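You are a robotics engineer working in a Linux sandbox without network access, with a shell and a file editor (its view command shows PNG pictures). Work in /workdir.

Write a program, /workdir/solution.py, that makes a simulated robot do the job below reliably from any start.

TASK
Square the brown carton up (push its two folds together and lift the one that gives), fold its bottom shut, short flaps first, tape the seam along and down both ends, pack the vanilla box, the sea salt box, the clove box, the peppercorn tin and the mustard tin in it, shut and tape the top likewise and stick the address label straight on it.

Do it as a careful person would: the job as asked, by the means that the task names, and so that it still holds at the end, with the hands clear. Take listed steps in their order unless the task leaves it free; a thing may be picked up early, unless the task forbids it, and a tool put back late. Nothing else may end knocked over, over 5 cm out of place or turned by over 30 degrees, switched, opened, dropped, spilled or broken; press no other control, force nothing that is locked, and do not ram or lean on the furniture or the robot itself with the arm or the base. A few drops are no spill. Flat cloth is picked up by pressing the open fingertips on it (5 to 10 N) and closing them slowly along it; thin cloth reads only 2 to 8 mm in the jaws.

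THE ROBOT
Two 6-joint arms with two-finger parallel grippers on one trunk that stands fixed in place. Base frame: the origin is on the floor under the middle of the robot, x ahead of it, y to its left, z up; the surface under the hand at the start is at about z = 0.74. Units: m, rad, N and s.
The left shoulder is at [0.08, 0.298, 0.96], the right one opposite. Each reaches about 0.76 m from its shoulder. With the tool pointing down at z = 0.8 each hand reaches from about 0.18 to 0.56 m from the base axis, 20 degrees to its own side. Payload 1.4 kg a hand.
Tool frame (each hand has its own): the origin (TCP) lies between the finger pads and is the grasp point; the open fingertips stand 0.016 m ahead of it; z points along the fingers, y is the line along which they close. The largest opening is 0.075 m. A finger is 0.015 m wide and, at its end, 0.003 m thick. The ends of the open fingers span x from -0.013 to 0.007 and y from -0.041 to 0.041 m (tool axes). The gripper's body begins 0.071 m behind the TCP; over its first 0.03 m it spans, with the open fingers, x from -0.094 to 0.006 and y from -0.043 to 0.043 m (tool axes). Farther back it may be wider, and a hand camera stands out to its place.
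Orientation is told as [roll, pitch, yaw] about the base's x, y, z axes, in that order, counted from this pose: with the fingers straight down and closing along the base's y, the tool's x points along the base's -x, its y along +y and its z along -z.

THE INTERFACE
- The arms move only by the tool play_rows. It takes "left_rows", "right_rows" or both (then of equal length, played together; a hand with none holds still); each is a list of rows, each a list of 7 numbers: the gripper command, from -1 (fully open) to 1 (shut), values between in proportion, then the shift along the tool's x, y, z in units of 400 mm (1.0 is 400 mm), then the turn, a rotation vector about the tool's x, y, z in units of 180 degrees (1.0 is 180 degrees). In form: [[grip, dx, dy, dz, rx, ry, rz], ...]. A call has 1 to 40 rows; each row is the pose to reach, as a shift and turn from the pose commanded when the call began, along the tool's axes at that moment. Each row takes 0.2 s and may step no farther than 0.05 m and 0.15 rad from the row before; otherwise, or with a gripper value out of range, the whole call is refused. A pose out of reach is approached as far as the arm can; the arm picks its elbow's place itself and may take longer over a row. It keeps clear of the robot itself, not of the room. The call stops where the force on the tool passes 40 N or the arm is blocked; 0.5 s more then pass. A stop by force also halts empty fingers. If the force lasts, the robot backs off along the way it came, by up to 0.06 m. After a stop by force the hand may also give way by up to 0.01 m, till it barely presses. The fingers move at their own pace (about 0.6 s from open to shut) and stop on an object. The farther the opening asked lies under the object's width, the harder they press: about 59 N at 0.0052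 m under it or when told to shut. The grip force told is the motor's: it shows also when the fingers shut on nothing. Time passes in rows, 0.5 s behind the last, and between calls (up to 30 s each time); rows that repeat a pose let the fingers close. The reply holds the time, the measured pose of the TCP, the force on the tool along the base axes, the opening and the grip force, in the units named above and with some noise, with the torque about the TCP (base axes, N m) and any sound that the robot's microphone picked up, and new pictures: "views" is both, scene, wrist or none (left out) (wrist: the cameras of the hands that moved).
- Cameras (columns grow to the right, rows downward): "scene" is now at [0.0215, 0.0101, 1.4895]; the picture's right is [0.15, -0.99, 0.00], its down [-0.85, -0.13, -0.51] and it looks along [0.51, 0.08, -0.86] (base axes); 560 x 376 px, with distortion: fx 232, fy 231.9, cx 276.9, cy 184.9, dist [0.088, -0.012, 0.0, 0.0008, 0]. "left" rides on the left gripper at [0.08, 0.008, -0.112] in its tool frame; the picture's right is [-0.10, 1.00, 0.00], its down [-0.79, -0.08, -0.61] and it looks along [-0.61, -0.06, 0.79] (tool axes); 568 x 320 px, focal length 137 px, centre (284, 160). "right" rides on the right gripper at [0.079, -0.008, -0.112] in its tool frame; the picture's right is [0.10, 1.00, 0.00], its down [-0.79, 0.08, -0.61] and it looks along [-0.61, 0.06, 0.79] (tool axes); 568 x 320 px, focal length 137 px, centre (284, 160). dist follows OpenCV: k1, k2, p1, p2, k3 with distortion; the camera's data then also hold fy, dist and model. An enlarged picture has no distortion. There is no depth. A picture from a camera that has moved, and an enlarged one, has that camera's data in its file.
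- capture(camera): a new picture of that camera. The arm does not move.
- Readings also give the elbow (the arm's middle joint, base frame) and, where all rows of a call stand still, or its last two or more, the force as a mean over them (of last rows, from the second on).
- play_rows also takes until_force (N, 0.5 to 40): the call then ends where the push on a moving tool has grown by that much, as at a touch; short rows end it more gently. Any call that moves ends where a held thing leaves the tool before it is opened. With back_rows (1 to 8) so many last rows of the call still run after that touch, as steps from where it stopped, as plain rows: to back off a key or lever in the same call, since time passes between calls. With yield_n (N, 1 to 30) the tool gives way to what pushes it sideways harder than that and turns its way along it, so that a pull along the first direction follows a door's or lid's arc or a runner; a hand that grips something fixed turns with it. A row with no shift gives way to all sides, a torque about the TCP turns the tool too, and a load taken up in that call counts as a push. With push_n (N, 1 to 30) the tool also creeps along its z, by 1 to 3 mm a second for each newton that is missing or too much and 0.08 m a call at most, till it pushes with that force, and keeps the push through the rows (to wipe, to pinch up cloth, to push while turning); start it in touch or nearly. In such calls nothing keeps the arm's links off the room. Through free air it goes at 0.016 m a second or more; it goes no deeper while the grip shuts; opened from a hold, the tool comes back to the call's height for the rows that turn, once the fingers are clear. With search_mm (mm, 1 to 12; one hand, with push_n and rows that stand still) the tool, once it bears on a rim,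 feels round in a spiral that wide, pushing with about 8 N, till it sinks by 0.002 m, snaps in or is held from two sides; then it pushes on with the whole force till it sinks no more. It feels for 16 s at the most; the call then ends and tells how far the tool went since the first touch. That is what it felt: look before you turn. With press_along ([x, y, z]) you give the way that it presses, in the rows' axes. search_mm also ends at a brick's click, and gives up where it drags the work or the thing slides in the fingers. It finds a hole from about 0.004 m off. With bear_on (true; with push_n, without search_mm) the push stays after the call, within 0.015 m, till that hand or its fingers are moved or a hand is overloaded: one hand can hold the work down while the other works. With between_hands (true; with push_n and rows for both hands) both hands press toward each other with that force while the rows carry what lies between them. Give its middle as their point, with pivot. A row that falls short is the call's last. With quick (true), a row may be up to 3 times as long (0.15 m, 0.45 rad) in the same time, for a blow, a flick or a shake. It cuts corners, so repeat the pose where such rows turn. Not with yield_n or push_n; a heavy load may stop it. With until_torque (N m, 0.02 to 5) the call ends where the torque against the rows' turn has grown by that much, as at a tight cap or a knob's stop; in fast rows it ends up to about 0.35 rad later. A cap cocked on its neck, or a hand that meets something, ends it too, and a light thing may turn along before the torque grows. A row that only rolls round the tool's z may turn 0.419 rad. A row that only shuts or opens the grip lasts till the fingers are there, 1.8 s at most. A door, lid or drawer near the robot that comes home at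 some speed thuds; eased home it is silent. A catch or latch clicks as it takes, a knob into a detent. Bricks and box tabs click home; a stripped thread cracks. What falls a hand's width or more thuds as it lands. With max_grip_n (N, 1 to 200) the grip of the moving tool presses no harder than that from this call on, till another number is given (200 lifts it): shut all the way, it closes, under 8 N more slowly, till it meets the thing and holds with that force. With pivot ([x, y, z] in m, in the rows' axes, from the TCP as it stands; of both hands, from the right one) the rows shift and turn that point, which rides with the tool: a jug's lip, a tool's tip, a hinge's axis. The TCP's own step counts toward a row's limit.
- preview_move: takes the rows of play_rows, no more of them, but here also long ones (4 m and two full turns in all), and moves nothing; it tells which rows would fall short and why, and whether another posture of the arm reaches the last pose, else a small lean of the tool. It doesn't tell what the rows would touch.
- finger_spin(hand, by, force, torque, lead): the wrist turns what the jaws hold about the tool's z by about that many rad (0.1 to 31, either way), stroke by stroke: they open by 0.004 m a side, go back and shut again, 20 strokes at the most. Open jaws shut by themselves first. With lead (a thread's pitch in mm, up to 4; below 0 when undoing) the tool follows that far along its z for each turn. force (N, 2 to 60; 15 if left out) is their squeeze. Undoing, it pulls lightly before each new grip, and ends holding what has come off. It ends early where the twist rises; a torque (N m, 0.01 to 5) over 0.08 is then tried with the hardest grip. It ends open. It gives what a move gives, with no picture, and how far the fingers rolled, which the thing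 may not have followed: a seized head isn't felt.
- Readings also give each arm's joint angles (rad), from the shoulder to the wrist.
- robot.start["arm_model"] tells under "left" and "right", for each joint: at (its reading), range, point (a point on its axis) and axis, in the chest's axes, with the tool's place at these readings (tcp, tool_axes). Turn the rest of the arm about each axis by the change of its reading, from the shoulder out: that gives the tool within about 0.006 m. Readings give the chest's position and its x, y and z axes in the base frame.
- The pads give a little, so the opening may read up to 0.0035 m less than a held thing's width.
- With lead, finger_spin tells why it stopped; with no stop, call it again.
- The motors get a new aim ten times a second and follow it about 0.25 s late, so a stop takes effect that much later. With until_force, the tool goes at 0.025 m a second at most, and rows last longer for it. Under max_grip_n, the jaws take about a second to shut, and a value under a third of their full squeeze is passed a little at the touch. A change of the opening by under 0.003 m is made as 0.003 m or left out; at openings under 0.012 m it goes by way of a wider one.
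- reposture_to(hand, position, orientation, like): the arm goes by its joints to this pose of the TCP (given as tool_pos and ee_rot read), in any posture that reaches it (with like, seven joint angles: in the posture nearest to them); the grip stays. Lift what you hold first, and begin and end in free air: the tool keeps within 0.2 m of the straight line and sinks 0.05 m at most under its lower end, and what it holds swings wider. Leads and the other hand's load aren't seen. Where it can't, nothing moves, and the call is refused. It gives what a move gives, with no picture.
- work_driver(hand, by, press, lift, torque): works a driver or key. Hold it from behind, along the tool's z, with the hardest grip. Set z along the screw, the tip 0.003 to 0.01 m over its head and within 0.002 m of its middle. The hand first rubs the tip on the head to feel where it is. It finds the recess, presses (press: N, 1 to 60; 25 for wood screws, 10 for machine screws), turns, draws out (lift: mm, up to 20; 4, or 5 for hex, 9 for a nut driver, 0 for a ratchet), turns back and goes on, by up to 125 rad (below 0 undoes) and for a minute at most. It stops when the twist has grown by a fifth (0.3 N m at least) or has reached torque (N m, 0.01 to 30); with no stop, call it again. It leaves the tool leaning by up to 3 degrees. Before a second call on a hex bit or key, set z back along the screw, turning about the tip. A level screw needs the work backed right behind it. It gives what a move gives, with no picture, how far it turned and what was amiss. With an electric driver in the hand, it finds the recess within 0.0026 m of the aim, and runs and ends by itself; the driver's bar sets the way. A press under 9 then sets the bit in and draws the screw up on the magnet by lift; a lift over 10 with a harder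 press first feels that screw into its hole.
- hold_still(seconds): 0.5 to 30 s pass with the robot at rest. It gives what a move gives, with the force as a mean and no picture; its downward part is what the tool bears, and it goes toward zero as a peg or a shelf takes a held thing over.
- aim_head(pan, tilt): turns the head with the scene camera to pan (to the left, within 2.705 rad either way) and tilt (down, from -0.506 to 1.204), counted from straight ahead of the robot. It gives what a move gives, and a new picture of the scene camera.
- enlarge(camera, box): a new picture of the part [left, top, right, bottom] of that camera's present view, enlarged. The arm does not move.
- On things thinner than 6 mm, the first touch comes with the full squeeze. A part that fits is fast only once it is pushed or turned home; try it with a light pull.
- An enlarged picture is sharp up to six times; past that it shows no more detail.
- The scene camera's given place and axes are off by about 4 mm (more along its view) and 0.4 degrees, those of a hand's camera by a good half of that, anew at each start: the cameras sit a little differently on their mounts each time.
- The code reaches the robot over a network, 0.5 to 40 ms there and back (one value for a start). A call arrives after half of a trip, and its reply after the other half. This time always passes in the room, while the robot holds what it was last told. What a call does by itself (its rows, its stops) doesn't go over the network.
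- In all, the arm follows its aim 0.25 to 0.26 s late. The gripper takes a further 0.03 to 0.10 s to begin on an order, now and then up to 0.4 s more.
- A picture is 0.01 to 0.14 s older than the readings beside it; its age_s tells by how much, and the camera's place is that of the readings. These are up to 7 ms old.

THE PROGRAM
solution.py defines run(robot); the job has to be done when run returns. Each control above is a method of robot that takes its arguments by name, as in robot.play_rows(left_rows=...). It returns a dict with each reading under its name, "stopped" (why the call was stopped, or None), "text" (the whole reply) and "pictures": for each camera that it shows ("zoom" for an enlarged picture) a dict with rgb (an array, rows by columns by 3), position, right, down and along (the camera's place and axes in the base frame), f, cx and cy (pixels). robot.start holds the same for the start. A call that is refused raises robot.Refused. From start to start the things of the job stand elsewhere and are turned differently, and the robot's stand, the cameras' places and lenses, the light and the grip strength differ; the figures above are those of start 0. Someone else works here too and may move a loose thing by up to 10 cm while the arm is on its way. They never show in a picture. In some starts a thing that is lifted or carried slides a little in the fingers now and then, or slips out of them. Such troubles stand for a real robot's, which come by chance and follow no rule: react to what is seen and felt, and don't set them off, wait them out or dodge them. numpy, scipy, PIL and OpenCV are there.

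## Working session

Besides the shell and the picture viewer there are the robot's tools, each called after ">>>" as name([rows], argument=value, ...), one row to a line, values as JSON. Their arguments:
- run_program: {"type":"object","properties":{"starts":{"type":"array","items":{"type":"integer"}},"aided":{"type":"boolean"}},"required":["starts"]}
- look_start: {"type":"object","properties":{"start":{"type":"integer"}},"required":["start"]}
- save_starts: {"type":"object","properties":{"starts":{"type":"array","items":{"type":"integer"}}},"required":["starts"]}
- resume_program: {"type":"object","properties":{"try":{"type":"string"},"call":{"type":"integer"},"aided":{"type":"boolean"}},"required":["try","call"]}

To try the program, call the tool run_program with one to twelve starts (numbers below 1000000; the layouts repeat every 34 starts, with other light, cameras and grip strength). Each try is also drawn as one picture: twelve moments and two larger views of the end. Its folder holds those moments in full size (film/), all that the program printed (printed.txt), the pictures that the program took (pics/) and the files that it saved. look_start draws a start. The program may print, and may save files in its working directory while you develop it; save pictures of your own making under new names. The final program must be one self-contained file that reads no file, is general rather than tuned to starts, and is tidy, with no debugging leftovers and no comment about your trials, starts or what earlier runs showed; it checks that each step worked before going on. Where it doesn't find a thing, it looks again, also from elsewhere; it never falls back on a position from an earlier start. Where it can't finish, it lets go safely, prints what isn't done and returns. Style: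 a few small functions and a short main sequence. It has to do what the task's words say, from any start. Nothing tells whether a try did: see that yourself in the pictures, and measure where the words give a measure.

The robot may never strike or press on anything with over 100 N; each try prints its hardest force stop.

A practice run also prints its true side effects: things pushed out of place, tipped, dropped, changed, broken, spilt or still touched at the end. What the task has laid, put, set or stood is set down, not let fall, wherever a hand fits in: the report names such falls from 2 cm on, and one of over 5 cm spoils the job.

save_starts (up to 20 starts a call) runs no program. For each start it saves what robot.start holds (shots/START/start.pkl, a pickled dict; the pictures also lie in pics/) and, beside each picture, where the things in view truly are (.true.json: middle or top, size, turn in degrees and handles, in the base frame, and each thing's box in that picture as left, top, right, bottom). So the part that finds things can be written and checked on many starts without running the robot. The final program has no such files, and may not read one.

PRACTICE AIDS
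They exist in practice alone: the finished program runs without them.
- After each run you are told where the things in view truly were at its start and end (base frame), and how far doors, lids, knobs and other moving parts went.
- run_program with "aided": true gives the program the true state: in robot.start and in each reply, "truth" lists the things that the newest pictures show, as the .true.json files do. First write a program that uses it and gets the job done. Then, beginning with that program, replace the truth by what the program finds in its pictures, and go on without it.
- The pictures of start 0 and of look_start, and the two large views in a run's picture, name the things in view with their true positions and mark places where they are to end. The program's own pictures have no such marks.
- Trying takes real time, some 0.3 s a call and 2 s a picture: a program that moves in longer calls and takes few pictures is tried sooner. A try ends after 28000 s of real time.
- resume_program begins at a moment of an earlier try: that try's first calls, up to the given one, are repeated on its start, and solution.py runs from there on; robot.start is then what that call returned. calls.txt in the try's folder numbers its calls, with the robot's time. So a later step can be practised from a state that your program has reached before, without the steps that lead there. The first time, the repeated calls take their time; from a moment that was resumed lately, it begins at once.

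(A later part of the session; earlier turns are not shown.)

```bash
cd /workdir; cat src/i_flaps.py src/j_tape.py src/l_main.py
```

```text
# ---------------------------------------------------------------- the flaps

FAR, LEFT, NEAR, RIGHT = range(4)


def short_wall(hand):
    return LEFT if hand.sign > 0 else RIGHT


def flap_angle(carton, wall, point):
    """How far a high flap is bent in if a point lies on its outer face."""
    hinge, inward = carton.flap(wall, 0, 0.003, 0)
    return wrap(np.arctan2((point - hinge) @ inward, (point - hinge)[2]) / DEG - 60) + 60


def fold_short_flaps(bench, depth, seconds):
    """Bend both short flaps well past level and hold them there, so that they spring back to about level."""
    carton, routes = bench.carton, {}
    if carton.braced():
        steer(bench, bench.site)
    else:
        roll_over(bench, True)
    F = carton.frame()[1]
    for hand in bench.hands:
        hand.tip, wall, points = vec(0, 0, 0.016), short_wall(hand), []
        first = min(carton.high[wall], 70)
        for angle, off in [(first, 0.025), *[(angle, 0.004) for angle in np.linspace(first, depth, 20)]]:
            place, inward = carton.flap(wall, angle, off, 0.058)
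            lean = np.interp(angle, [-30, 10, 90, 130, 150], [58, 45, 40, 32, 27])
            points.append(way(place, F @ attitude(-90 * hand.sign, lean), push=inward * np.clip(angle / 35, 0, 3.5)))
        routes[hand] = suited(hand, points, 0.03, fixtures(bench), (-10, 0, 10), (0, 5))
    bench.approach({hand: dict(route[0], opening=0.03) for hand, route in routes.items()})
    bench.move({hand: route[1:-2] for hand, route in routes.items()}, 0.08)
    bench.track({hand: route[-2:] + route[-1:] for hand, route in routes.items()}, 3.0)
    bent = min(flap_angle(carton, short_wall(hand), hand.pose()[0]) for hand in routes)
    bench.wait(seconds)
    bench.move({hand: [way(point['p'], point['R'], push=np.zeros(3)) for point in route[:8:-2]] + [way(carton.at(0, 0.07 * hand.sign, 0.15))]
                for hand, route in routes.items()}, 0.1)
    carton.high[[LEFT, RIGHT]] = 0.63 * bent - 4
    if bent < depth - 20:
        raise Failed('the short flaps did not go in')


def spread_short_flaps(bench):
    """Bend the short flaps outward, to let the hand in."""
    carton, routes = steer(bench, bench.site), {}
    for hand in bench.hands:
        hand.tip, wall = vec(0, 0, 0.016), short_wall(hand)
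        inside, axes = carton.flap(wall, carton.high[wall], -0.028)[0], carton.frame()[1] @ attitude(0, 25)
        points = [way(inside + 0.035 * Z, axes), way(inside, axes)]
        for angle in np.linspace(carton.high[wall], -62, 9):
            place, inward = carton.flap(wall, angle, -0.006)
            points.append(way(place, axes, push=inward * np.clip(angle / 15, -3, 0)))
        routes[hand] = suited(hand, points, SHUT, fixtures(bench) + [beyond(hand, carton.place[1])], range(-30, 31, 15), (-10, 0, 10))
    bench.approach({hand: dict(route[0], opening=SHUT) for hand, route in routes.items()})
    bench.move({hand: route[1:] for hand, route in routes.items()}, 0.06)
    bench.wait(10)
    bench.move({hand: [way(point['p'], push=np.zeros(3)) for point in route[:2:-1] + route[:1]] for hand, route in routes.items()}, 0.1)
    carton.high[[LEFT, RIGHT]] = -32
    if bench.see_carton(flaps=12).high[[LEFT, RIGHT]].max() > -15:
        raise Failed('the short flaps did not stay spread')


def see_long_flaps(bench):
    """Look how far the long flaps are bent in, whatever was last done to them."""
    _, left, _, right = bench.carton.high
    doubts = [vec(far, left, near, right) for far, near in ((0, 0), (20, 20), (54, 0), (54, 20), (54, 54), (90, 90))]
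    return bench.see_carton(flaps=8, doubts=doubts).high[[FAR, NEAR]]


def long_flap_route(bench, hand):
    """Waypoints on which a hand folds its long flap: one in front of it, then one every 8.5 degrees from 5 to 90.
    It pushes level while the carton stands on its flaps, and well downward once it stands on its bottom."""
    carton, points, firm = bench.carton, [], bench.carton.low.min() > 60
    hand.tip, wall = FINGERTIP, FAR if hand is bench.left else NEAR
    opening = SHUT if wall == FAR else OPEN
    for i, angle in enumerate([min(carton.high[wall], 0), *np.linspace(5, 90, 11)]):
        off = 0.03 if i == 0 else np.interp(angle, [0, 45, 90], [0.008, 0.004, 0.002]) if wall == FAR else 0.003
        place, inward = carton.flap(wall, angle, off, np.interp(angle, [0, 30, 90], [0.062, 0.064, 0.056]))
        push = 1.1 * carton.flap(wall, min(angle + 25, 90), 0)[1] if firm else inward * vec(1, 1, min(1, angle / 60))
        if wall == FAR:
            axes = attitude(-87, 59 + firm * np.interp(angle, [50, 90], [13, 0]))
        else:
            axes = carton.frame()[1] @ attitude(0, np.interp(angle, [10, 55], [48, 60]))
        points.append(way(place, axes, push=np.clip(angle / 4, 0, 5) * push, opening=opening))
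    return suited(hand, points, opening, fixtures(bench), range(-12, 13, 6) if wall == FAR else [0], range(-10, 11, 5))


def fold_together(bench, routes):
    """Fold both long flaps at once, which does not push the carton sideways."""
    bench.approach({hand: route[0] for hand, route in routes.items()})
    bench.track({hand: route[1:] for hand, route in routes.items()}, give_up=0.03)


def fold_in_turn(bench, routes):
    """Fold the long flaps while the right hand keeps the short ones down till the far flap covers them."""
    (left, right), carton = bench.hands, bench.carton
    over = lambda x, z, **more: way(carton.at(x, 0, 0.05 + z), carton.frame()[1] @ attitude(0, 26), **more)
    plug = suited(right, [over(-0.02, 0.06), over(-0.02, 0.022), over(-0.04, 0.018), over(-0.04, -0.012, push=-5 * Z),
                          over(-0.04, 0.012, push=np.zeros(3)), over(-0.045, 0.04), over(-0.055, 0.1)], OPEN, fixtures(bench), leans=(0, 5, 10, 15))
    bench.approach({right: dict(plug[0], opening=OPEN), left: routes[left][0]})
    bench.move({right: plug[1:4]}, 0.05)
    bench.track({left: routes[left][1:7]}, give_up=0.03)
    bench.move({right: plug[4:] + [way(carton.at(-0.11, 0, 0.16), routes[right][0]['R']), routes[right][0]]}, 0.09)
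    bench.settle(right)
    bench.track({left: routes[left][7:]}, give_up=0.03)
    bench.move({left: way(push=-10 * Z)})
    bench.track({right: routes[right][1:]}, give_up=0.03)


def fold_long_flaps(bench):
    """Fold both long flaps over the short ones, and hold them till their creases have set."""
    carton = steer(bench, bench.slant)
    routes = {hand: long_flap_route(bench, hand) for hand in bench.hands[::-1]}
    try:
        (fold_in_turn if carton.low.min() > 60 else fold_together)(bench, routes)
        bench.move({hand: way(push=-6.5 * Z) for hand in routes})
        if max(hand.pose()[0][2] for hand in routes) > carton.at(0, 0, HEIGHT / 2 + 0.016)[2]:
            raise Failed('the long flaps did not close')
        bench.wait(30)
    finally:
        bench.move({hand: [way(hand.pose()[0], push=np.zeros(3))] + [way(point['p']) for point in route[-2:5:-2] if point['p'][2] > hand.pose()[0][2]]
                    + [way(carton.at(0.07 * hand.sign, 0, 0.15))] for hand, route in routes.items()}, 0.1)
        angles = see_long_flaps(bench)
    if angles.min() < 35:
        raise Failed('the long flaps sprang open')


def shut_flaps(bench, depth, seconds):
    """Fold the short flaps, unless the long ones already stand over them, and then the long ones."""
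    if bench.carton.high[[FAR, NEAR]].max() < 25:
        fold_short_flaps(bench, depth, seconds)
    fold_long_flaps(bench)


# ---------------------------------------------------------------- the tape

GUN_MASS, GUN_CENTRE, ROLLER = 0.5, vec(0.02, -0.005, 0.029), vec(0.1415, -0.0505, 0.029)
GUN_SPHERES = np.array([[*vec(0.035, 0.009, 0.029) + rz(a) @ (0.03 * X), 0.028] for a in range(0, 360, 60)] + [[0.1, -0.035, 0.029, 0.028]]
                       + [[0.1415, -0.0505, z, 0.013] for z in (0.013, 0.045)] + [[u, -0.0173, 0.029, 0.016] for u in (-0.14, -0.11, -0.03)])
TAPING = vec(-0.052, -0.0173, 0.025), attitude(0, 8, 180)


def carrying(lean):
    return vec(-0.07, -0.0173, 0.025), attitude(0, lean)


def hold_gun(hand, hold, point=np.zeros(3), lifted=False):
    """Let a point of the gun be the hand's tip; hold is the tool's place and axes in the gun's frame."""
    place, axes = hold
    hand.tip, hand.centre, hand.mass = (point - place) @ axes, (GUN_CENTRE - place) @ axes, GUN_MASS * lifted
    hand.load = np.column_stack([(GUN_SPHERES[:, :3] - place) @ axes, GUN_SPHERES[:, 3]])[:len(GUN_SPHERES) * lifted]


def rate_gun(bench, hold, places, lift):
    hold_gun(bench.right, hold)
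    origins = (places * vec(1, 1, 0) + TABLE * Z)[:, None] + np.outer((0, lift), Z)
    return rate(bench.right, origins, (rz(places[:, 2]) @ hold[1])[:, None], 0.06, bench.boxes(bench.gun, bench.carton, *bench.items))


def choose_gun_rest(bench):
    """Choose where the gun is laid between the grip that fetches it and the one that tapes with it."""
    places = grid(np.arange(0.3, 0.53, 0.02), np.arange(-0.58, -0.27, 0.02), range(40, 101, 10))
    centres = (places * vec(1, 1, 0) + TABLE * Z)[:, None] + GUN_SPHERES[:, :3] @ np.swapaxes(rz(places[:, 2]), 1, 2)
    room = np.min([distance(centres, box) - GUN_SPHERES[:, 3] for box in bench.label.boxes() + [site_zone(bench)]], (0, 2))
    score = rate_gun(bench, TAPING, places, 0.12) + np.minimum(rate_gun(bench, carrying(26), places, 0.07), 2)
    score += 150 * np.minimum(room - 0.025, 0) + 150 * np.minimum(bench.inside(centres[:, :7]).min(1) - 0.025, 0)
    bench.gun_rest = places[(score - 3 * np.linalg.norm((places - bench.gun.place)[:, :2], axis=1)).argmax()]


def roller(carton, y, z, tilt, along=0.0, up=0.0):
    """A waypoint for the gun's roller, from the middle of the seam, with the gun tilted back and pushing along the seam and up."""
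    F = carton.frame()[1]
    return way(carton.at(0, y, 0.054 + z), F @ rx(-tilt) @ ry(90) @ rx(180) @ TAPING[1], push=F @ vec(0, along, up))


def choose_slant(bench):
    """Choose where the carton stands for the long flaps and the tape, so that the gun gets down both of its ends."""
    places = bench.site * vec(1, 1, 0) + grid(np.arange(-0.01, 0.08, 0.015), np.arange(-0.045, 0.03, 0.015), range(59, 75, 3))
    stations = (-0.135, -0.05, 3), (-0.115, 0.02, 3), (-0.02, 0.012, 0), (0.102, 0.012, 25), (0.13, 0, 55), (0.1205, -0.05, 55), (0.15, -0.04, 30)
    hold_gun(bench.right, TAPING, ROLLER, True)
    score = np.zeros(len(places))
    for low in (0.0, 90.0):
        paths = [[roller(bench.carton.but(place=place, standing=True, low=np.full(4, low)), *station) for station in stations] for place in places]
        score += rate(bench.right, *(np.array([[point[k] for point in path] for path in paths]) for k in 'pR'), 0.022, bench.boxes(bench.gun, bench.carton, *bench.items))
    hold_gun(bench.right, TAPING)
    score += 100 * np.minimum(bench.inside(places) - 0.125, 0) - (((places - vec(0.465, 0, 65)) / vec(0.07, 0.07, 12)) ** 2).sum(1)
    bench.slant = places[score.argmax()]


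def take_gun(bench, hold, lift):
    """Grip the gun by its handle and lift it."""
    hand, gun = bench.right, bench.gun
    hold_gun(hand, hold)
    bench.approach({hand: way(gun.at(0, 0, 0.07), gun.frame()[1] @ hold[1], opening=0.06)})
    if not bench.sight(hand, gun):
        raise Failed('the tape gun is not where it was')
    bench.move({hand: [way(gun.at(0, 0, 0.04), gun.frame()[1] @ hold[1]), way(gun.at(0, 0, 0))]}, 0.08)
    if hand.lag() < 0.014:
        bench.move({hand: way(opening=SHUT, rows=5)}, max_grip_n=200)
    if abs(hand.width - 0.021) > 0.005:
        bench.move({hand: [way(opening=0.06, rows=3), way(gun.at(0, 0, 0.07))]}, 0.1)
        raise Failed('the hand did not get the tape gun')
    hold_gun(hand, hold, lifted=True)
    bench.held[hand], bench.gun_home = hold, gun.place if bench.gun_home is None else bench.gun_home
    bench.move({hand: way(gun.at(0, 0, lift))}, 0.08)


def lay_gun(bench, place, lift):
    """Lay the gun down at a place."""
    hand, gun, hold = bench.right, bench.gun, bench.held[bench.right]
    origin, R = gun.frame(place)
    hold_gun(hand, hold, lifted=True)
    bench.travel(hand, way(origin + lift * Z, R @ hold[1]), bench.boxes(gun), 0.12)
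    bench.settle(hand)
    bench.move({hand: way(origin + 0.006 * Z)}, 0.08)
    hold_gun(hand, hold)
    gun.place = place
    del bench.held[hand]
    bench.move({hand: [way(origin, rows=3), way(opening=0.06, rows=4), way(origin + 0.08 * Z)]}, 0.1)


def carry_gun(bench, gun, place):
    """Move the gun to another place on the table, and see that it lies there."""
    for _ in range(3):
        if (np.abs(wrap(gun.place - place)) < vec(0.015, 0.015, 8)).all():
            return
        hold = carrying(max(range(10, 51, 8), key=lambda lean: rate_gun(bench, carrying(lean), np.array([gun.place, place]), 0.07).min() - lean / 60))
        take_gun(bench, hold, 0.07)
        lay_gun(bench, place, 0.07)
        if not bench.sight(bench.right, gun):
            raise Failed('the tape gun does not lie where it was put')


def hold_flaps(bench, x, y, axes, opening, force):
    """Press on the long flaps with the left hand."""
    hand, carton = bench.left, bench.carton
    hand.tip = vec(0, 0, 0.016)
    above, down = suited(hand, [way(carton.at(x, y, z), axes) for z in (0.12 if x == 0 else 0.08, 0.056)], opening, fixtures(bench), (-10, 0, 10), (-5, 0, 5, 10))
    bench.approach({hand: dict(above, opening=opening)})
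    bench.move({hand: [dict(down, push=-0.6 * force * Z * (x == 0)), way(push=-force * Z)]}, 0.05)
    if hand.pose()[0][2] > down['p'][2] + 0.012:
        raise Failed('the long flaps do not stay down')


def lift_off(bench, hand):
    bench.move({hand: [way(hand.pose()[0], push=np.zeros(3)), way(hand.pose()[0] + 0.04 * Z)]}, 0.06)


def start_strip(bench, gun):
    """Press the tape's end to the far end wall, and roll it up that wall and along half of the seam."""
    hand, at = bench.right, lambda *station: roller(bench.carton, *station)
    if hand not in bench.held:
        carry_gun(bench, gun, bench.gun_rest)
        take_gun(bench, TAPING, 0.12)
    hold_gun(hand, TAPING, ROLLER, True)
    bench.travel(hand, at(-0.14, 0.03, 3), bench.boxes(gun), 0.12)
    bench.settle(hand)
    bench.move({hand: [at(-0.135, -0.05, 3), at(-0.1205, -0.05, 3), at(-0.1205, -0.05, 3, 8.5), way(rows=3)]}, 0.04)
    bench.heard = ''
    bench.move({hand: [at(-0.1205, -0.006, 3, 8.5), at(-0.1205, 0, 3, 2), at(-0.115, 0.02, 3), at(-0.095, 0.02, 0),
                       at(-0.095, 0.012, 0, 0, -7), at(-0.02, 0.012, 0, 0, -7)]}, 0.04)
    if 'rip' not in bench.sounds():
        bench.move({hand: at(-0.02, 0.05, 0)}, 0.05)
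        raise Failed('the tape did not stick')


def finish_strip(bench):
    """Roll the tape along the rest of the seam and down the near end wall, and cut it by tilting the gun."""
    (left, right), at = bench.hands, lambda *station: roller(bench.carton, *station)
    bench.move({right: [at(0.05, 0.012, 5, 0, -7), at(0.102, 0.012, 25, 0, -7), at(0.105, 0.012, 25), at(0.128, 0.012, 45), at(0.132, -0.012, 55)]}, 0.04)
    bench.move({right: [at(0.1205, -0.012, 55), at(0.1205, -0.012, 55, -8)], left: [way(), way(push=bench.carton.frame()[1] @ vec(0, 6, -14))]}, 0.03)
    bench.heard = ''
    bench.move({right: at(0.1205, -0.05, 55, -8)}, 0.04)
    for tilt in (45, 38, 30, 22, 14):
        if 'snap' not in bench.sounds():
            bench.move({right: at(0.1205, -0.05, tilt, -8)}, 0.03)
    bench.move({right: [way(push=np.zeros(3)), at(0.15, -0.04, 30)], left: way(push=-10 * Z)}, 0.04)
    bench.move({right: [at(0.15, 0.05, 20), at(-0.1, 0.08, 10)]}, 0.1)
    if 'snap' not in bench.sounds():
        raise Failed('the tape was not cut')


def tape_seam(bench):
    """Tape the seam between the long flaps, and down both ends."""
    left, right = bench.hands
    insist(bench, carry_gun, bench.gun, bench.gun_rest)
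    see_long_flaps(bench)
    carton = steer(bench, bench.slant)
    hold_flaps(bench, 0, 0.06, carton.frame()[1] @ attitude(-90, 45), 0.05, 12)
    carton.high[:] = 90
    insist(bench, start_strip, bench.gun, keep=True)
    bench.move({left: [way(push=np.zeros(3)), way(carton.at(0, 0.08, 0.084))]}, 0.05)
    hold_flaps(bench, 0.053, 0.03, attitude(-92, 68), 0.02, 14)
    finish_strip(bench)
    lay_gun(bench, bench.gun_rest, 0.12)
    lift_off(bench, left)
    if see_long_flaps(bench).min() < 75:
        raise Failed('the tape does not hold the flaps down')
    carton.high[:] = 90


# ---------------------------------------------------------------- the job

def let_go(bench, keep=False):
    """Stop pushing and set down what is held; if keep, the left hand and the gun stay as they are."""
    for hand, held in list(bench.held.items()):
        bench.move({hand: way(opening=SHUT, rows=6)})
        if hand.width < 0.008:
            if isinstance(held, Grip) and bench.carton.standing and distance(hand.pose()[0] * vec(1, 1, 0), upright(*bench.carton.place[:2], (WIDTH, LENGTH, 0))) < 0.001:
                bench.packed.append(held.thing)
            hand.load, hand.mass = np.zeros((0, 4)), 0.0
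            del bench.held[hand]
        elif isinstance(held, Grip):
            boxes = bench.boxes(held.thing)
            points = held.setting(*free_spots(bench, hand, held.thing, [site_zone(bench)]), boxes, hand.base)[1]
            bench.approach({hand: points[0]}, boxes)
            lay(bench, held, points[1], held.width + 0.02, points[:1])
        elif not keep:
            lay_gun(bench, bench.gun_rest if held is TAPING else bench.gun.place, 0.08)
    hands = [hand for hand in bench.hands[keep:] if hand not in bench.held]
    if hands:
        bench.move({hand: way(hand.pose()[0], push=np.zeros(3)) for hand in hands})
        bench.park(*hands)


def insist(bench, step, *details, keep=False):
    """Do a step; where it goes wrong, let go, look for the thing that it is about, and try again."""
    for attempt in range(5):
        try:
            if attempt:
                let_go(bench, keep)
                if details and isinstance(details[0], Thing) and details[0] not in bench.packed and bench.right not in bench.held:
                    bench.seek(details[:1], 1 if details[0] in bench.items else -1)
            return step(bench, *details)
        except Failed as trouble:
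            if attempt == 4:
                raise
            print('Trying again:', trouble)


def prepare(bench):
    insist(bench, survey)
    insist(bench, calibrate, np.random.default_rng(0))
    choose_site(bench)
    choose_slant(bench)
    choose_gun_rest(bench)
    make_room(bench, squaring_zone(bench))


def square_carton(bench):
    insist(bench, square_up, itertools.cycle((18, 22, 25)))
    insist(bench, roll_over, True)


def shut_bottom(bench):
    insist(bench, shut_flaps, 150, 60)


def pack_goods(bench):
    insist(bench, steer, bench.site)
    insist(bench, roll_over, False)
    insist(bench, roll_over, True)
    insist(bench, spread_short_flaps)
    for thing in bench.items:
        insist(bench, pack, thing)


def shut_top(bench):
    insist(bench, shut_flaps, 132, 30)


def put_gun_back(bench):
    insist(bench, carry_gun, bench.gun, bench.gun_home)


def label_carton(bench):
    insist(bench, steer, choose_labelling_place(bench))
    stick_label(bench, insist(bench, fetch_label, bench.label, iter((0, 0.003, -0.003, 0.006, 0))))


STEPS = [('looking over the table', prepare), ('squaring the carton', square_carton), ('shutting its bottom', shut_bottom),
         ('taping its bottom', tape_seam), ('packing it', pack_goods), ('shutting its top', shut_top), ('taping its top', tape_seam),
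         ('putting the tape gun back', put_gun_back), ('sticking the label on', label_carton)]


def run(robot):
    bench, steps = Bench(robot), list(STEPS)
    try:
        while steps:
            steps[0][1](bench)
            steps.pop(0)
    except (Failed, robot.Refused) as trouble:
        print('Stopped: %s. Not done: %s.' % (trouble, ', '.join(name for name, _ in steps)))
    try:
        let_go(bench)
    except (Failed, robot.Refused) as trouble:
        print('The hands are not clear: %s.' % trouble)
```

```bash
cd /workdir; cat src/z_dev.py; cat vis.py; cat runs/057_start56/log.txt | tail -50
```

```text
# ---------------------------------------------------------------- dev only
import pickle, os, sys, json, time, glob, traceback
np.set_printoptions(precision=3, suppress=True, linewidth=250)
V = vec
SIDES = ('front', 'left', 'back', 'right')
class Spy:
    def __init__(s, robot):
        s._r = robot; s.start = robot.start; s.Refused = robot.Refused; s.n = 0; s.truth = {}; s.fresh = set(); s.t = 0; s.eat(robot.start)
    def eat(s, r):
        if r.get('truth') is not None:
            s.truth.update({t['name']: t for t in r['truth']}); s.fresh = {t['name'] for t in r['truth']}
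        if 'clock' in r: s.t = r['clock']; s.last = r
    def __getattr__(s, name):
        f = getattr(s._r, name)
        def g(**kw):
            r = f(**kw); s.n += 1; s.eat(r); text = r.get('text', '')
            open('replies.txt', 'a').write('#%d %s %s\n' % (s.n, name, text[:1800].replace('\n', ' | ')))
            if r.get('stopped'): log('STOP', r['stopped'][:150], loud=True)
            for l in text.split('\n'):
                if 'out of reach' in l: log('REACH', l[:120], loud=True)
                if l.startswith('heard'): log(l[:100], loud=('rip' not in l and 'snap' not in l))
            return r
        return g
DEV = dict(b=None, depth=0, cpu=time.process_time())
def log(*a, loud=False):
    s = DEV['b'].robot; line = '#%d %.0fs ' % (s.n, s.t) + ' '.join(str(x) for x in a)
    open('log.txt', 'a').write(' ' * DEV['depth'] + line + '\n')
    if loud: _print(line)
_print = print
def print(*a): log(*a, loud=True)
def true_carton(spy):
    g = lambda n: spy.truth.get(n) if n in spy.fresh else None
    c = lambda n: g('brown carton ' + n)
    lw = next((f(c(n)['now']) for n, f in (('left wall', float), ('right wall', float), ('back wall', lambda a: 180 - a)) if c(n)), 90.)
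    low, high = ([c('%s %s flap' % (s, e))['now'] if c('%s %s flap' % (s, e)) else np.nan for s in SIDES] for e in ('bottom', 'top'))
    P = carton_panels(np.zeros(3), np.eye(3), 180 - lw, np.nan_to_num(low), np.nan_to_num(high)); A, B = [], []
    for i, s in enumerate(SIDES):
        for k, t in enumerate((c(s + ' wall') if i else g('brown carton'), c(s + ' bottom flap'), c(s + ' top flap'))):
            if t: A.append(P[3*i + k][:3]); B.append(t['centre'])
    if len(A) < 3: return None
    A, B = np.array(A), np.array(B); R = Rotation.align_vectors(B - B.mean(0), A - A.mean(0))[0].as_matrix()
    return B.mean(0) - R @ A.mean(0), R, lw, np.array(low), np.array(high)
def tr(b):
    c = true_carton(b.robot)
    if c is None: return ''
    f = lambda a: ','.join('?' if np.isnan(x) else '%.0f' % x for x in a); k = np.abs(c[1][2]).argmax()
    return 'TRUE%s y%.1f up%s%s tilt%.0f sh%.1f bot %s top %s' % (c[0], wrap(np.degrees(np.arctan2(-c[1][0, 0], c[1][1, 0])) - 30, 180) + 30, '+-'[int(c[1][2, k] < 0)], 'xyz'[k], np.degrees(np.arccos(min(1, abs(c[1][2, k])))), 180 - c[2], f(c[3]), f(c[4]))
def true_place(b, thing):
    T = b.robot.truth
    if thing is b.carton:
        c = true_carton(b.robot)
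        return None if c is None else V(*c[0][:2], np.degrees(np.arctan2(-c[1][0, 0], c[1][1, 0])))
    t = T.get({'tape gun': 'red tape gun', 'leaflet': 'none'}.get(thing.name, thing.name))
    return t and V(*t['centre'][:2], t.get('yaw', 0) + 90 * (thing is b.label))
def err(b, thing):
    t = true_place(b, thing)
    if t is None or thing.place is None: return '%s %s' % (thing.name[:4], thing.place)
    d = thing.place - t
    return '%s(%.0f,%.0f,%.0f)' % (thing.name[:4], 1e3 * d[0], 1e3 * d[1], 0 if getattr(thing, 'round', 0) else wrap(d[2], 180))
def pack_view(v):
    d = dict(vars(v)); d['rgb'] = cv2.imencode('.png', np.clip(d['rgb'] * 200 + .5, 0, 255).astype('u1'))[1]; d['free'] = cv2.imencode('.png', d['free'].astype('u1'))[1]; return d
def unpack_view(d):
    v = object.__new__(View); vars(v).update(d); v.rgb = cv2.imdecode(d['rgb'], -1).astype('f4') / 200; v.free = cv2.imdecode(d['free'], -1).astype('f4'); return v
def freeze(b):
    things = (b.leaflet, b.gun, b.label, *b.items)
    held = {h.side: ('grip', g.thing.name, g.side, g.axes, g.place) if isinstance(g, Grip) else ('taping',) if g is TAPING else ('gun', g) for h, g in b.held.items()}
    own = {k: v for k, v in vars(b).items() if k not in ('robot', 'left', 'right', 'hands', 'carton', 'items', 'gun', 'label', 'leaflet', 'eyes', 'scene', 'packed', 'held')}
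    return pickle.dumps(dict(hands=[vars(h) for h in b.hands], carton={k: v for k, v in vars(b.carton).items() if not callable(v)}, places=[t.place for t in things],
        packed=[t.name for t in b.packed], own=own, held=held, truth=b.robot.truth, fresh=b.robot.fresh, n=b.robot.n))
def thaw(robot, folder, call, cls=None):
    s = pickle.loads([x for x in records(folder, 'states') if x[0] == call][-1][2]) if not isinstance(call, bytes) else pickle.loads(call)
    fixed = next(records(folder, 'fixed')); b = object.__new__(cls or Bench); vars(b).update(s['own'])
    b.robot = robot; robot.n, robot.truth, robot.fresh = s['n'], s['truth'], s['fresh']
    b.left, b.right = b.hands = object.__new__(Hand), object.__new__(Hand)
    for h, d in zip(b.hands, s['hands']): vars(h).update(d)
    b.carton, b.items, b.gun, b.label, b.leaflet = Carton(), items(), tape_gun(), label_on_feeder(), leaflet(); vars(b.carton).update(s['carton'])
    for t, p in zip((b.leaflet, b.gun, b.label, *b.items), s['places']): t.place = p
    by = {t.name: t for t in b.items}; b.packed = [by[n] for n in s['packed']]; b.held = {}
    for side, g in s['held'].items():
        h = getattr(b, side)
        if g[0] == 'grip': x = b.held[h] = Grip(h, by[g[1]], g[2], 0); x.axes, x.place = g[3:]
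        else: b.held[h] = TAPING if g[0] == 'taping' else g[1]
    b.eyes = {k: unpack_view(v) for k, v in fixed['eyes'].items()}; b.scene = unpack_view(fixed['scene']); return b
def keep(name, x): pickle.dump(x, open(name + '.pkl', 'ab'))
def records(folder, name):
    f = open(folder + '/' + name + '.pkl', 'rb')
    while f.peek(1): yield pickle.load(f)
def keep_fixed(b): keep('fixed', dict(eyes={k: pack_view(v) for k, v in b.eyes.items()}, scene=pack_view(b.scene)))
def brief(x): return x.name if isinstance(x, Thing) else x.side if isinstance(x, Hand) else x.thing.name + '/' + x.hand.side if isinstance(x, Grip) else str(x) if isinstance(x, (int, float, bool)) or isinstance(x, np.ndarray) and x.size == 3 else '.'
def hands_text(b): return ' '.join('%s%s e%s w%.0f' % (h.side[0].upper(), h.pose()[0], ((h.pose()[0] - h.pose(h.goal)[0]) * 1e3).round().astype(int), h.width * 1e3) for h in b.hands)
def trace(name):
    f = globals()[name]
    def g(b, *a, **k):
        keep('states', (b.robot.n, name, freeze(b))); log(name, *[brief(x) for x in a]); DEV['depth'] += 1
        try: return f(b, *a, **k)
        except Failed as e: log('FAILED', name, e); raise
        finally: log('end', name, tr(b)); DEV['depth'] -= 1
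    g.__name__ = name; globals()[name] = g
TRACED = '''survey calibrate make_room shift pick lay pack slide lay_out square_up open_tube lift_to_site roll_over spin steer fold_short_flaps spread_short_flaps fold_together fold_in_turn
fold_long_flaps take_gun lay_gun carry_gun hold_flaps start_strip finish_strip tape_seam take_label fetch_label stick_label shut_flaps let_go prepare square_carton shut_bottom pack_goods shut_top put_gun_back label_carton'''.split()
for _n in TRACED:
    if _n in globals(): trace(_n)
STEPS[:] = [(n, globals()[f.__name__]) for n, f in STEPS]
def spy_on(cls, name, after):
    f = getattr(cls, name)
    def g(b, *a, **k):
        r = f(b, *a, **k); after(b, r, *a, **k); return r
    setattr(cls, name, g)
def _measured(r, view, c0, *a):
    b = DEV['b']; c, met = r[:2]; log('carton', c.place, 'sh%.1f' % c.shear, 'high', c.high.round(), 'met%.2f' % met, err(b, b.carton) if 0 else '', tr(b))
    keep('cartons', (b.robot.n, pack_view(view), {k: v for k, v in vars(c0).items() if not callable(v)}, a, true_carton(b.robot)))
def _view(kind): return lambda b, r, *a, **k: keep('views', (b.robot.n, kind, pack_view(r), freeze(b)))
def _fit(t, r, view, image, guess): DEV['fit'] = r
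def _played(b, r, frames, **k):
    open('moves.txt', 'a').write('#%d %.0fs %d rows %s %s %s\n' % (b.robot.n, b.robot.t, len(frames), hands_text(b), ' '.join('F%s' % np.round(b.robot.last[h.side + '_wrist_force']).astype(int) for h in b.hands), tr(b)))
if 'DRY' not in globals():
    _mc = Bench.measure_carton
    def _mc2(*a):
        r = _mc(*a); _measured(r, *a); return r
    Bench.measure_carton = staticmethod(_mc2)
    spy_on(Bench, 'zoom', _view('zoom')); spy_on(Bench, 'glance', _view('glance')); spy_on(Thing, 'fit', _fit); spy_on(Bench, 'play', _played)
    spy_on(Bench, 'sight', lambda b, r, h, t: log('sight', r, err(b, t), 'met%.2f' % DEV['fit'][1]))
    spy_on(Bench, 'seek', lambda b, r, things, side: log('seek', *[err(b, t) for t in things]))
    _calibrate = calibrate
    def calibrate(b, *a):
        keep_fixed(b); _calibrate(b, *a); log('calibrated', *[err(b, t) for t in b.things(b.leaflet)], *[(h.offset / DEG).round(1) for h in b.hands], loud=LOUD > 1)
    _find_label = find_label
    def find_label(view, end, axes, spread):
        r = _find_label(view, end, axes, spread); t = DEV['b'].robot.truth.get('address label')
        log('find_label', r and ((r[0] - end) @ axes * 1e3, rotvec(axes.T @ r[1]) / DEG, r[0] + r[1][:, 0] * .047), t and (t['centre'], t.get('yaw'), t.get('tilt'))); return r
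    _in_fingers = in_fingers
    def in_fingers(b, grip):
        g = _in_fingers(b, grip); t = b.robot.truth.get(grip.thing.name)
        mid = lambda g: (lambda p, R: p + R[:, 2] * g.thing.size[2] / 2)(*g.frame(*g.hand.pose()))
        log('in_fingers', g is not grip, 'moved', (mid(g) - mid(grip)) * 1e3, 'true', t and (t['centre'] - mid(grip)) * 1e3); return g
LOUD, RESUME, UNTIL = 1, None, None
_run = run
def run(robot):
    spy = Spy(robot)
    try:
        if RESUME:
            folder, call, then = RESUME(robot); b = DEV['b'] = thaw(spy, glob.glob('/workdir/runs/' + folder + '*')[0], call); keep_fixed(b); then(b); return
        init = Bench.__init__
        def hook(b, r): DEV['b'] = b; b.robot = r; init(b, r)
        Bench.__init__ = hook
        if UNTIL: STEPS[:] = UNTIL(STEPS)
        _run(spy)
    except Exception:
        _print(traceback.format_exc()[-900:])
    finally:
        keep('states', (spy.n, 'end', freeze(DEV['b']))); log('END cpu %.0f' % (time.process_time() - DEV['cpu']), tr(DEV['b']), loud=True)
import pickle,glob,os,sys,time
os.environ['OMP_NUM_THREADS']='1'
DRY=True
for f in sorted(glob.glob('/workdir/src/[a-l]_*.py'))+['/workdir/src/z_dev.py']: exec(compile(open(f).read(),f,'exec'))
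print=_print
from PIL import Image
class Null:
    n=0;t=0;truth={};fresh=set()
def folder(run,start): return '/workdir/runs/%03d_start%d'%(run,start)
def data():
    for d in sorted(glob.glob('/workdir/runs/050*')):
        st,log=pickle.load(open(d+'/data.pkl','rb')); yield int(d[-2:]),st,log,{t['name']:t for l in log[:-1] for t in l[1]['truth']}
def pic(l): return list(l[1]['pictures'].values())[0]
def draw(view,solids,k=1,im=None,col=(0,255,255)):
    if im is None: im=cv2.resize((np.clip(view.rgb,0,1)**.8*255).astype('u1'),None,fx=k,fy=k,interpolation=cv2.INTER_CUBIC)
    for a,b in (view.project(edges(solids))*k if len(solids) else []):
        if np.isfinite([a,b]).all(): cv2.line(im,tuple((a*16-8).astype(int).tolist()),tuple((b*16-8).astype(int).tolist()),col,1,cv2.LINE_8,4)
    return im
def sheet(ims,cols,name='/workdir/pics/a.png'):
    h,w=max(i.shape[0] for i in ims),max(i.shape[1] for i in ims); ims=[np.pad(i,((0,h-i.shape[0]),(0,w-i.shape[1]),(0,0))) for i in ims]; ims+=[0*ims[0]]*(-len(ims)%cols)
    Image.fromarray(np.vstack([np.hstack(ims[i:i+cols]) for i in range(0,len(ims),cols)])).save(name)
 #187 532s carton [ 0.463  0.006 62.675] sh87.7 high [90. 89. 90. 82.] met0.85  TRUE[0.46  0.009 0.866] y62.9 up-z tilt0 sh92.6 bot 53,92,53,? top 2,-0,?,?
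 #187 532s steer [ 0.465  0.015 65.   ]
  #188 532s carton [ 0.464  0.006 62.682] sh87.8 high [55. 90. 54. 82.] met0.88  TRUE[0.46  0.009 0.866] y62.9 up-z tilt0 sh92.6 bot 53,92,53,? top 2,-0,?,?
  #188 532s end steer TRUE[0.46  0.009 0.866] y62.9 up-z tilt0 sh92.6 bot 53,92,53,? top 2,-0,?,?
 #188 532s hold_flaps 0 0.06 . 0.05 12
  #191 538s end hold_flaps TRUE[0.46  0.01  0.866] y62.9 up-z tilt0 sh92.6 bot 90,92,90,93 top 1,-0,?,?
 #191 538s start_strip tape gun
  #191 538s carry_gun tape gun [ 0.52 -0.38 60.  ]
   #191 538s end carry_gun TRUE[0.46  0.01  0.866] y62.9 up-z tilt0 sh92.6 bot 90,92,90,93 top 1,-0,?,?
  #191 538s take_gun . 0.12
   #194 544s sight True tape(3,1,0) met0.68
   #197 550s end take_gun TRUE[0.46  0.01  0.866] y62.9 up-z tilt0 sh92.6 bot 90,92,90,93 top ?,-0,?,?
  #201 564s heard: rip
  #203 571s heard: snap
  #203 571s FAILED start_strip the tape did not stick
  #203 571s end start_strip TRUE[0.412 0.035 0.866] y65.7 up-z tilt0 sh92.6 bot 90,92,90,93 top 1,?,?,?
 #203 571s Trying again: the tape did not stick
 #203 571s let_go True
  #204 573s end let_go TRUE[0.412 0.035 0.866] y65.7 up-z tilt0 sh92.6 bot 90,92,90,93 top 1,?,?,?
 #204 573s start_strip tape gun
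  #208 587s heard: rip
  #208 587s end start_strip TRUE[0.412 0.035 0.866] y65.6 up-z tilt0 sh92.6 bot 90,92,90,93 top 1,?,?,?
 #209 589s hold_flaps 0.053 0.03 . 0.02 14
  #212 595s end hold_flaps TRUE[0.39  0.085 0.866] y44.8 up-z tilt0 sh92.6 bot 53,92,90,93 top ?,?,1,0
 #212 595s finish_strip
  #217 606s heard: snap
  #219 613s end finish_strip TRUE[0.352 0.162 0.867] y16.9 up-z tilt1 sh92.6 bot 39,92,90,93 top ?,?,-3,0
 #219 613s lay_gun [ 0.52 -0.38 60.  ] 0.12
  #224 626s end lay_gun TRUE[0.353 0.162 0.867] y16.6 up-z tilt1 sh92.6 bot 39,92,90,93 top ?,?,-3,0
 #228 637s carton [ 0.444  0.031 51.113] sh87.9 high [90. 90. 90. 90.] met0.11  TRUE[0.347 0.165 0.866] y14.0 up-z tilt0 sh92.3 bot 39,92,53,93 top 1,-0,?,?
 #228 637s carton [ 0.464  0.042 54.319] sh88.5 high [-2. 87.  1. 91.] met0.11  TRUE[0.347 0.165 0.866] y14.0 up-z tilt0 sh92.3 bot 39,92,53,93 top 1,-0,?,?
 #228 637s carton [ 0.431  0.027 55.598] sh87.7 high [23. 88. 21. 93.] met0.11  TRUE[0.347 0.165 0.866] y14.0 up-z tilt0 sh92.3 bot 39,92,53,93 top 1,-0,?,?
 #228 637s carton [ 0.438  0.032 51.734] sh88.3 high [54. 90.  4. 90.] met0.11  TRUE[0.347 0.165 0.866] y14.0 up-z tilt0 sh92.3 bot 39,92,53,93 top 1,-0,?,?
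 #228 637s carton [ 0.438  0.032 51.734] sh88.3 high [54. 91. 19. 90.] met0.12  TRUE[0.347 0.165 0.866] y14.0 up-z tilt0 sh92.3 bot 39,92,53,93 top 1,-0,?,?
 #228 637s carton [ 0.439  0.033 51.777] sh88.3 high [54. 90. 54. 90.] met0.10  TRUE[0.347 0.165 0.866] y14.0 up-z tilt0 sh92.3 bot 39,92,53,93 top 1,-0,?,?
 #228 637s carton [ 0.444  0.031 51.113] sh87.9 high [90. 90. 90. 90.] met0.11  TRUE[0.347 0.165 0.866] y14.0 up-z tilt0 sh92.3 bot 39,92,53,93 top 1,-0,?,?
 #231 642s seek cart(5,-5,-1)
 #232 642s carton [ 0.351  0.161 13.579] sh87.3 high [86. 90. 90. 90.] met0.73  TRUE[0.347 0.165 0.866] y14.0 up-z tilt0 sh92.3 bot 39,92,53,93 top 1,-0,?,?
 #232 642s carton [ 0.35   0.16  13.649] sh87.4 high [ 0. 90. 38. 90.] met0.61  TRUE[0.347 0.165 0.866] y14.0 up-z tilt0 sh92.3 bot 39,92,53,93 top 1,-0,?,?
 #232 642s carton [ 0.35   0.16  13.518] sh87.4 high [37. 90. 39. 90.] met0.75  TRUE[0.347 0.165 0.866] y14.0 up-z tilt0 sh92.3 bot 39,92,53,93 top 1,-0,?,?
 #232 642s carton [ 0.35   0.16  13.507] sh87.5 high [53. 90. 38. 90.] met0.79  TRUE[0.347 0.165 0.866] y14.0 up-z tilt0 sh92.3 bot 39,92,53,93 top 1,-0,?,?
 #232 642s carton [ 0.35   0.16  13.528] sh87.4 high [53. 90. 39. 90.] met0.79  TRUE[0.347 0.165 0.866] y14.0 up-z tilt0 sh92.3 bot 39,92,53,93 top 1,-0,?,?
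 #232 642s carton [ 0.35   0.161 13.544] sh87.3 high [53. 90. 41. 90.] met0.80  TRUE[0.347 0.165 0.866] y14.0 up-z tilt0 sh92.3 bot 39,92,53,93 top 1,-0,?,?
 #232 642s carton [ 0.351  0.161 13.579] sh87.3 high [86. 90. 90. 90.] met0.73  TRUE[0.347 0.165 0.866] y14.0 up-z tilt0 sh92.3 bot 39,92,53,93 top 1,-0,?,?
 #232 642s FAILED tape_seam the tape does not hold the flaps down
 #232 642s end tape_seam TRUE[0.347 0.165 0.866] y14.0 up-z tilt0 sh92.3 bot 39,92,53,93 top 1,-0,?,?
#232 642s Stopped: the tape does not hold the flaps down. Not done: taping its bottom, packing it, shutting its top, taping its top, putting the tape gun back, sticking the label on.
#232 642s let_go
 #235 650s end let_go TRUE[0.347 0.165 0.866] y14.0 up-z tilt0 sh92.3 bot 39,92,53,93 top 1,-0,?,?
#235 650s END cpu 73 TRUE[0.347 0.165 0.866] y14.0 up-z tilt0 sh92.3 bot 39,92,53,93 top 1,-0,?,?
```

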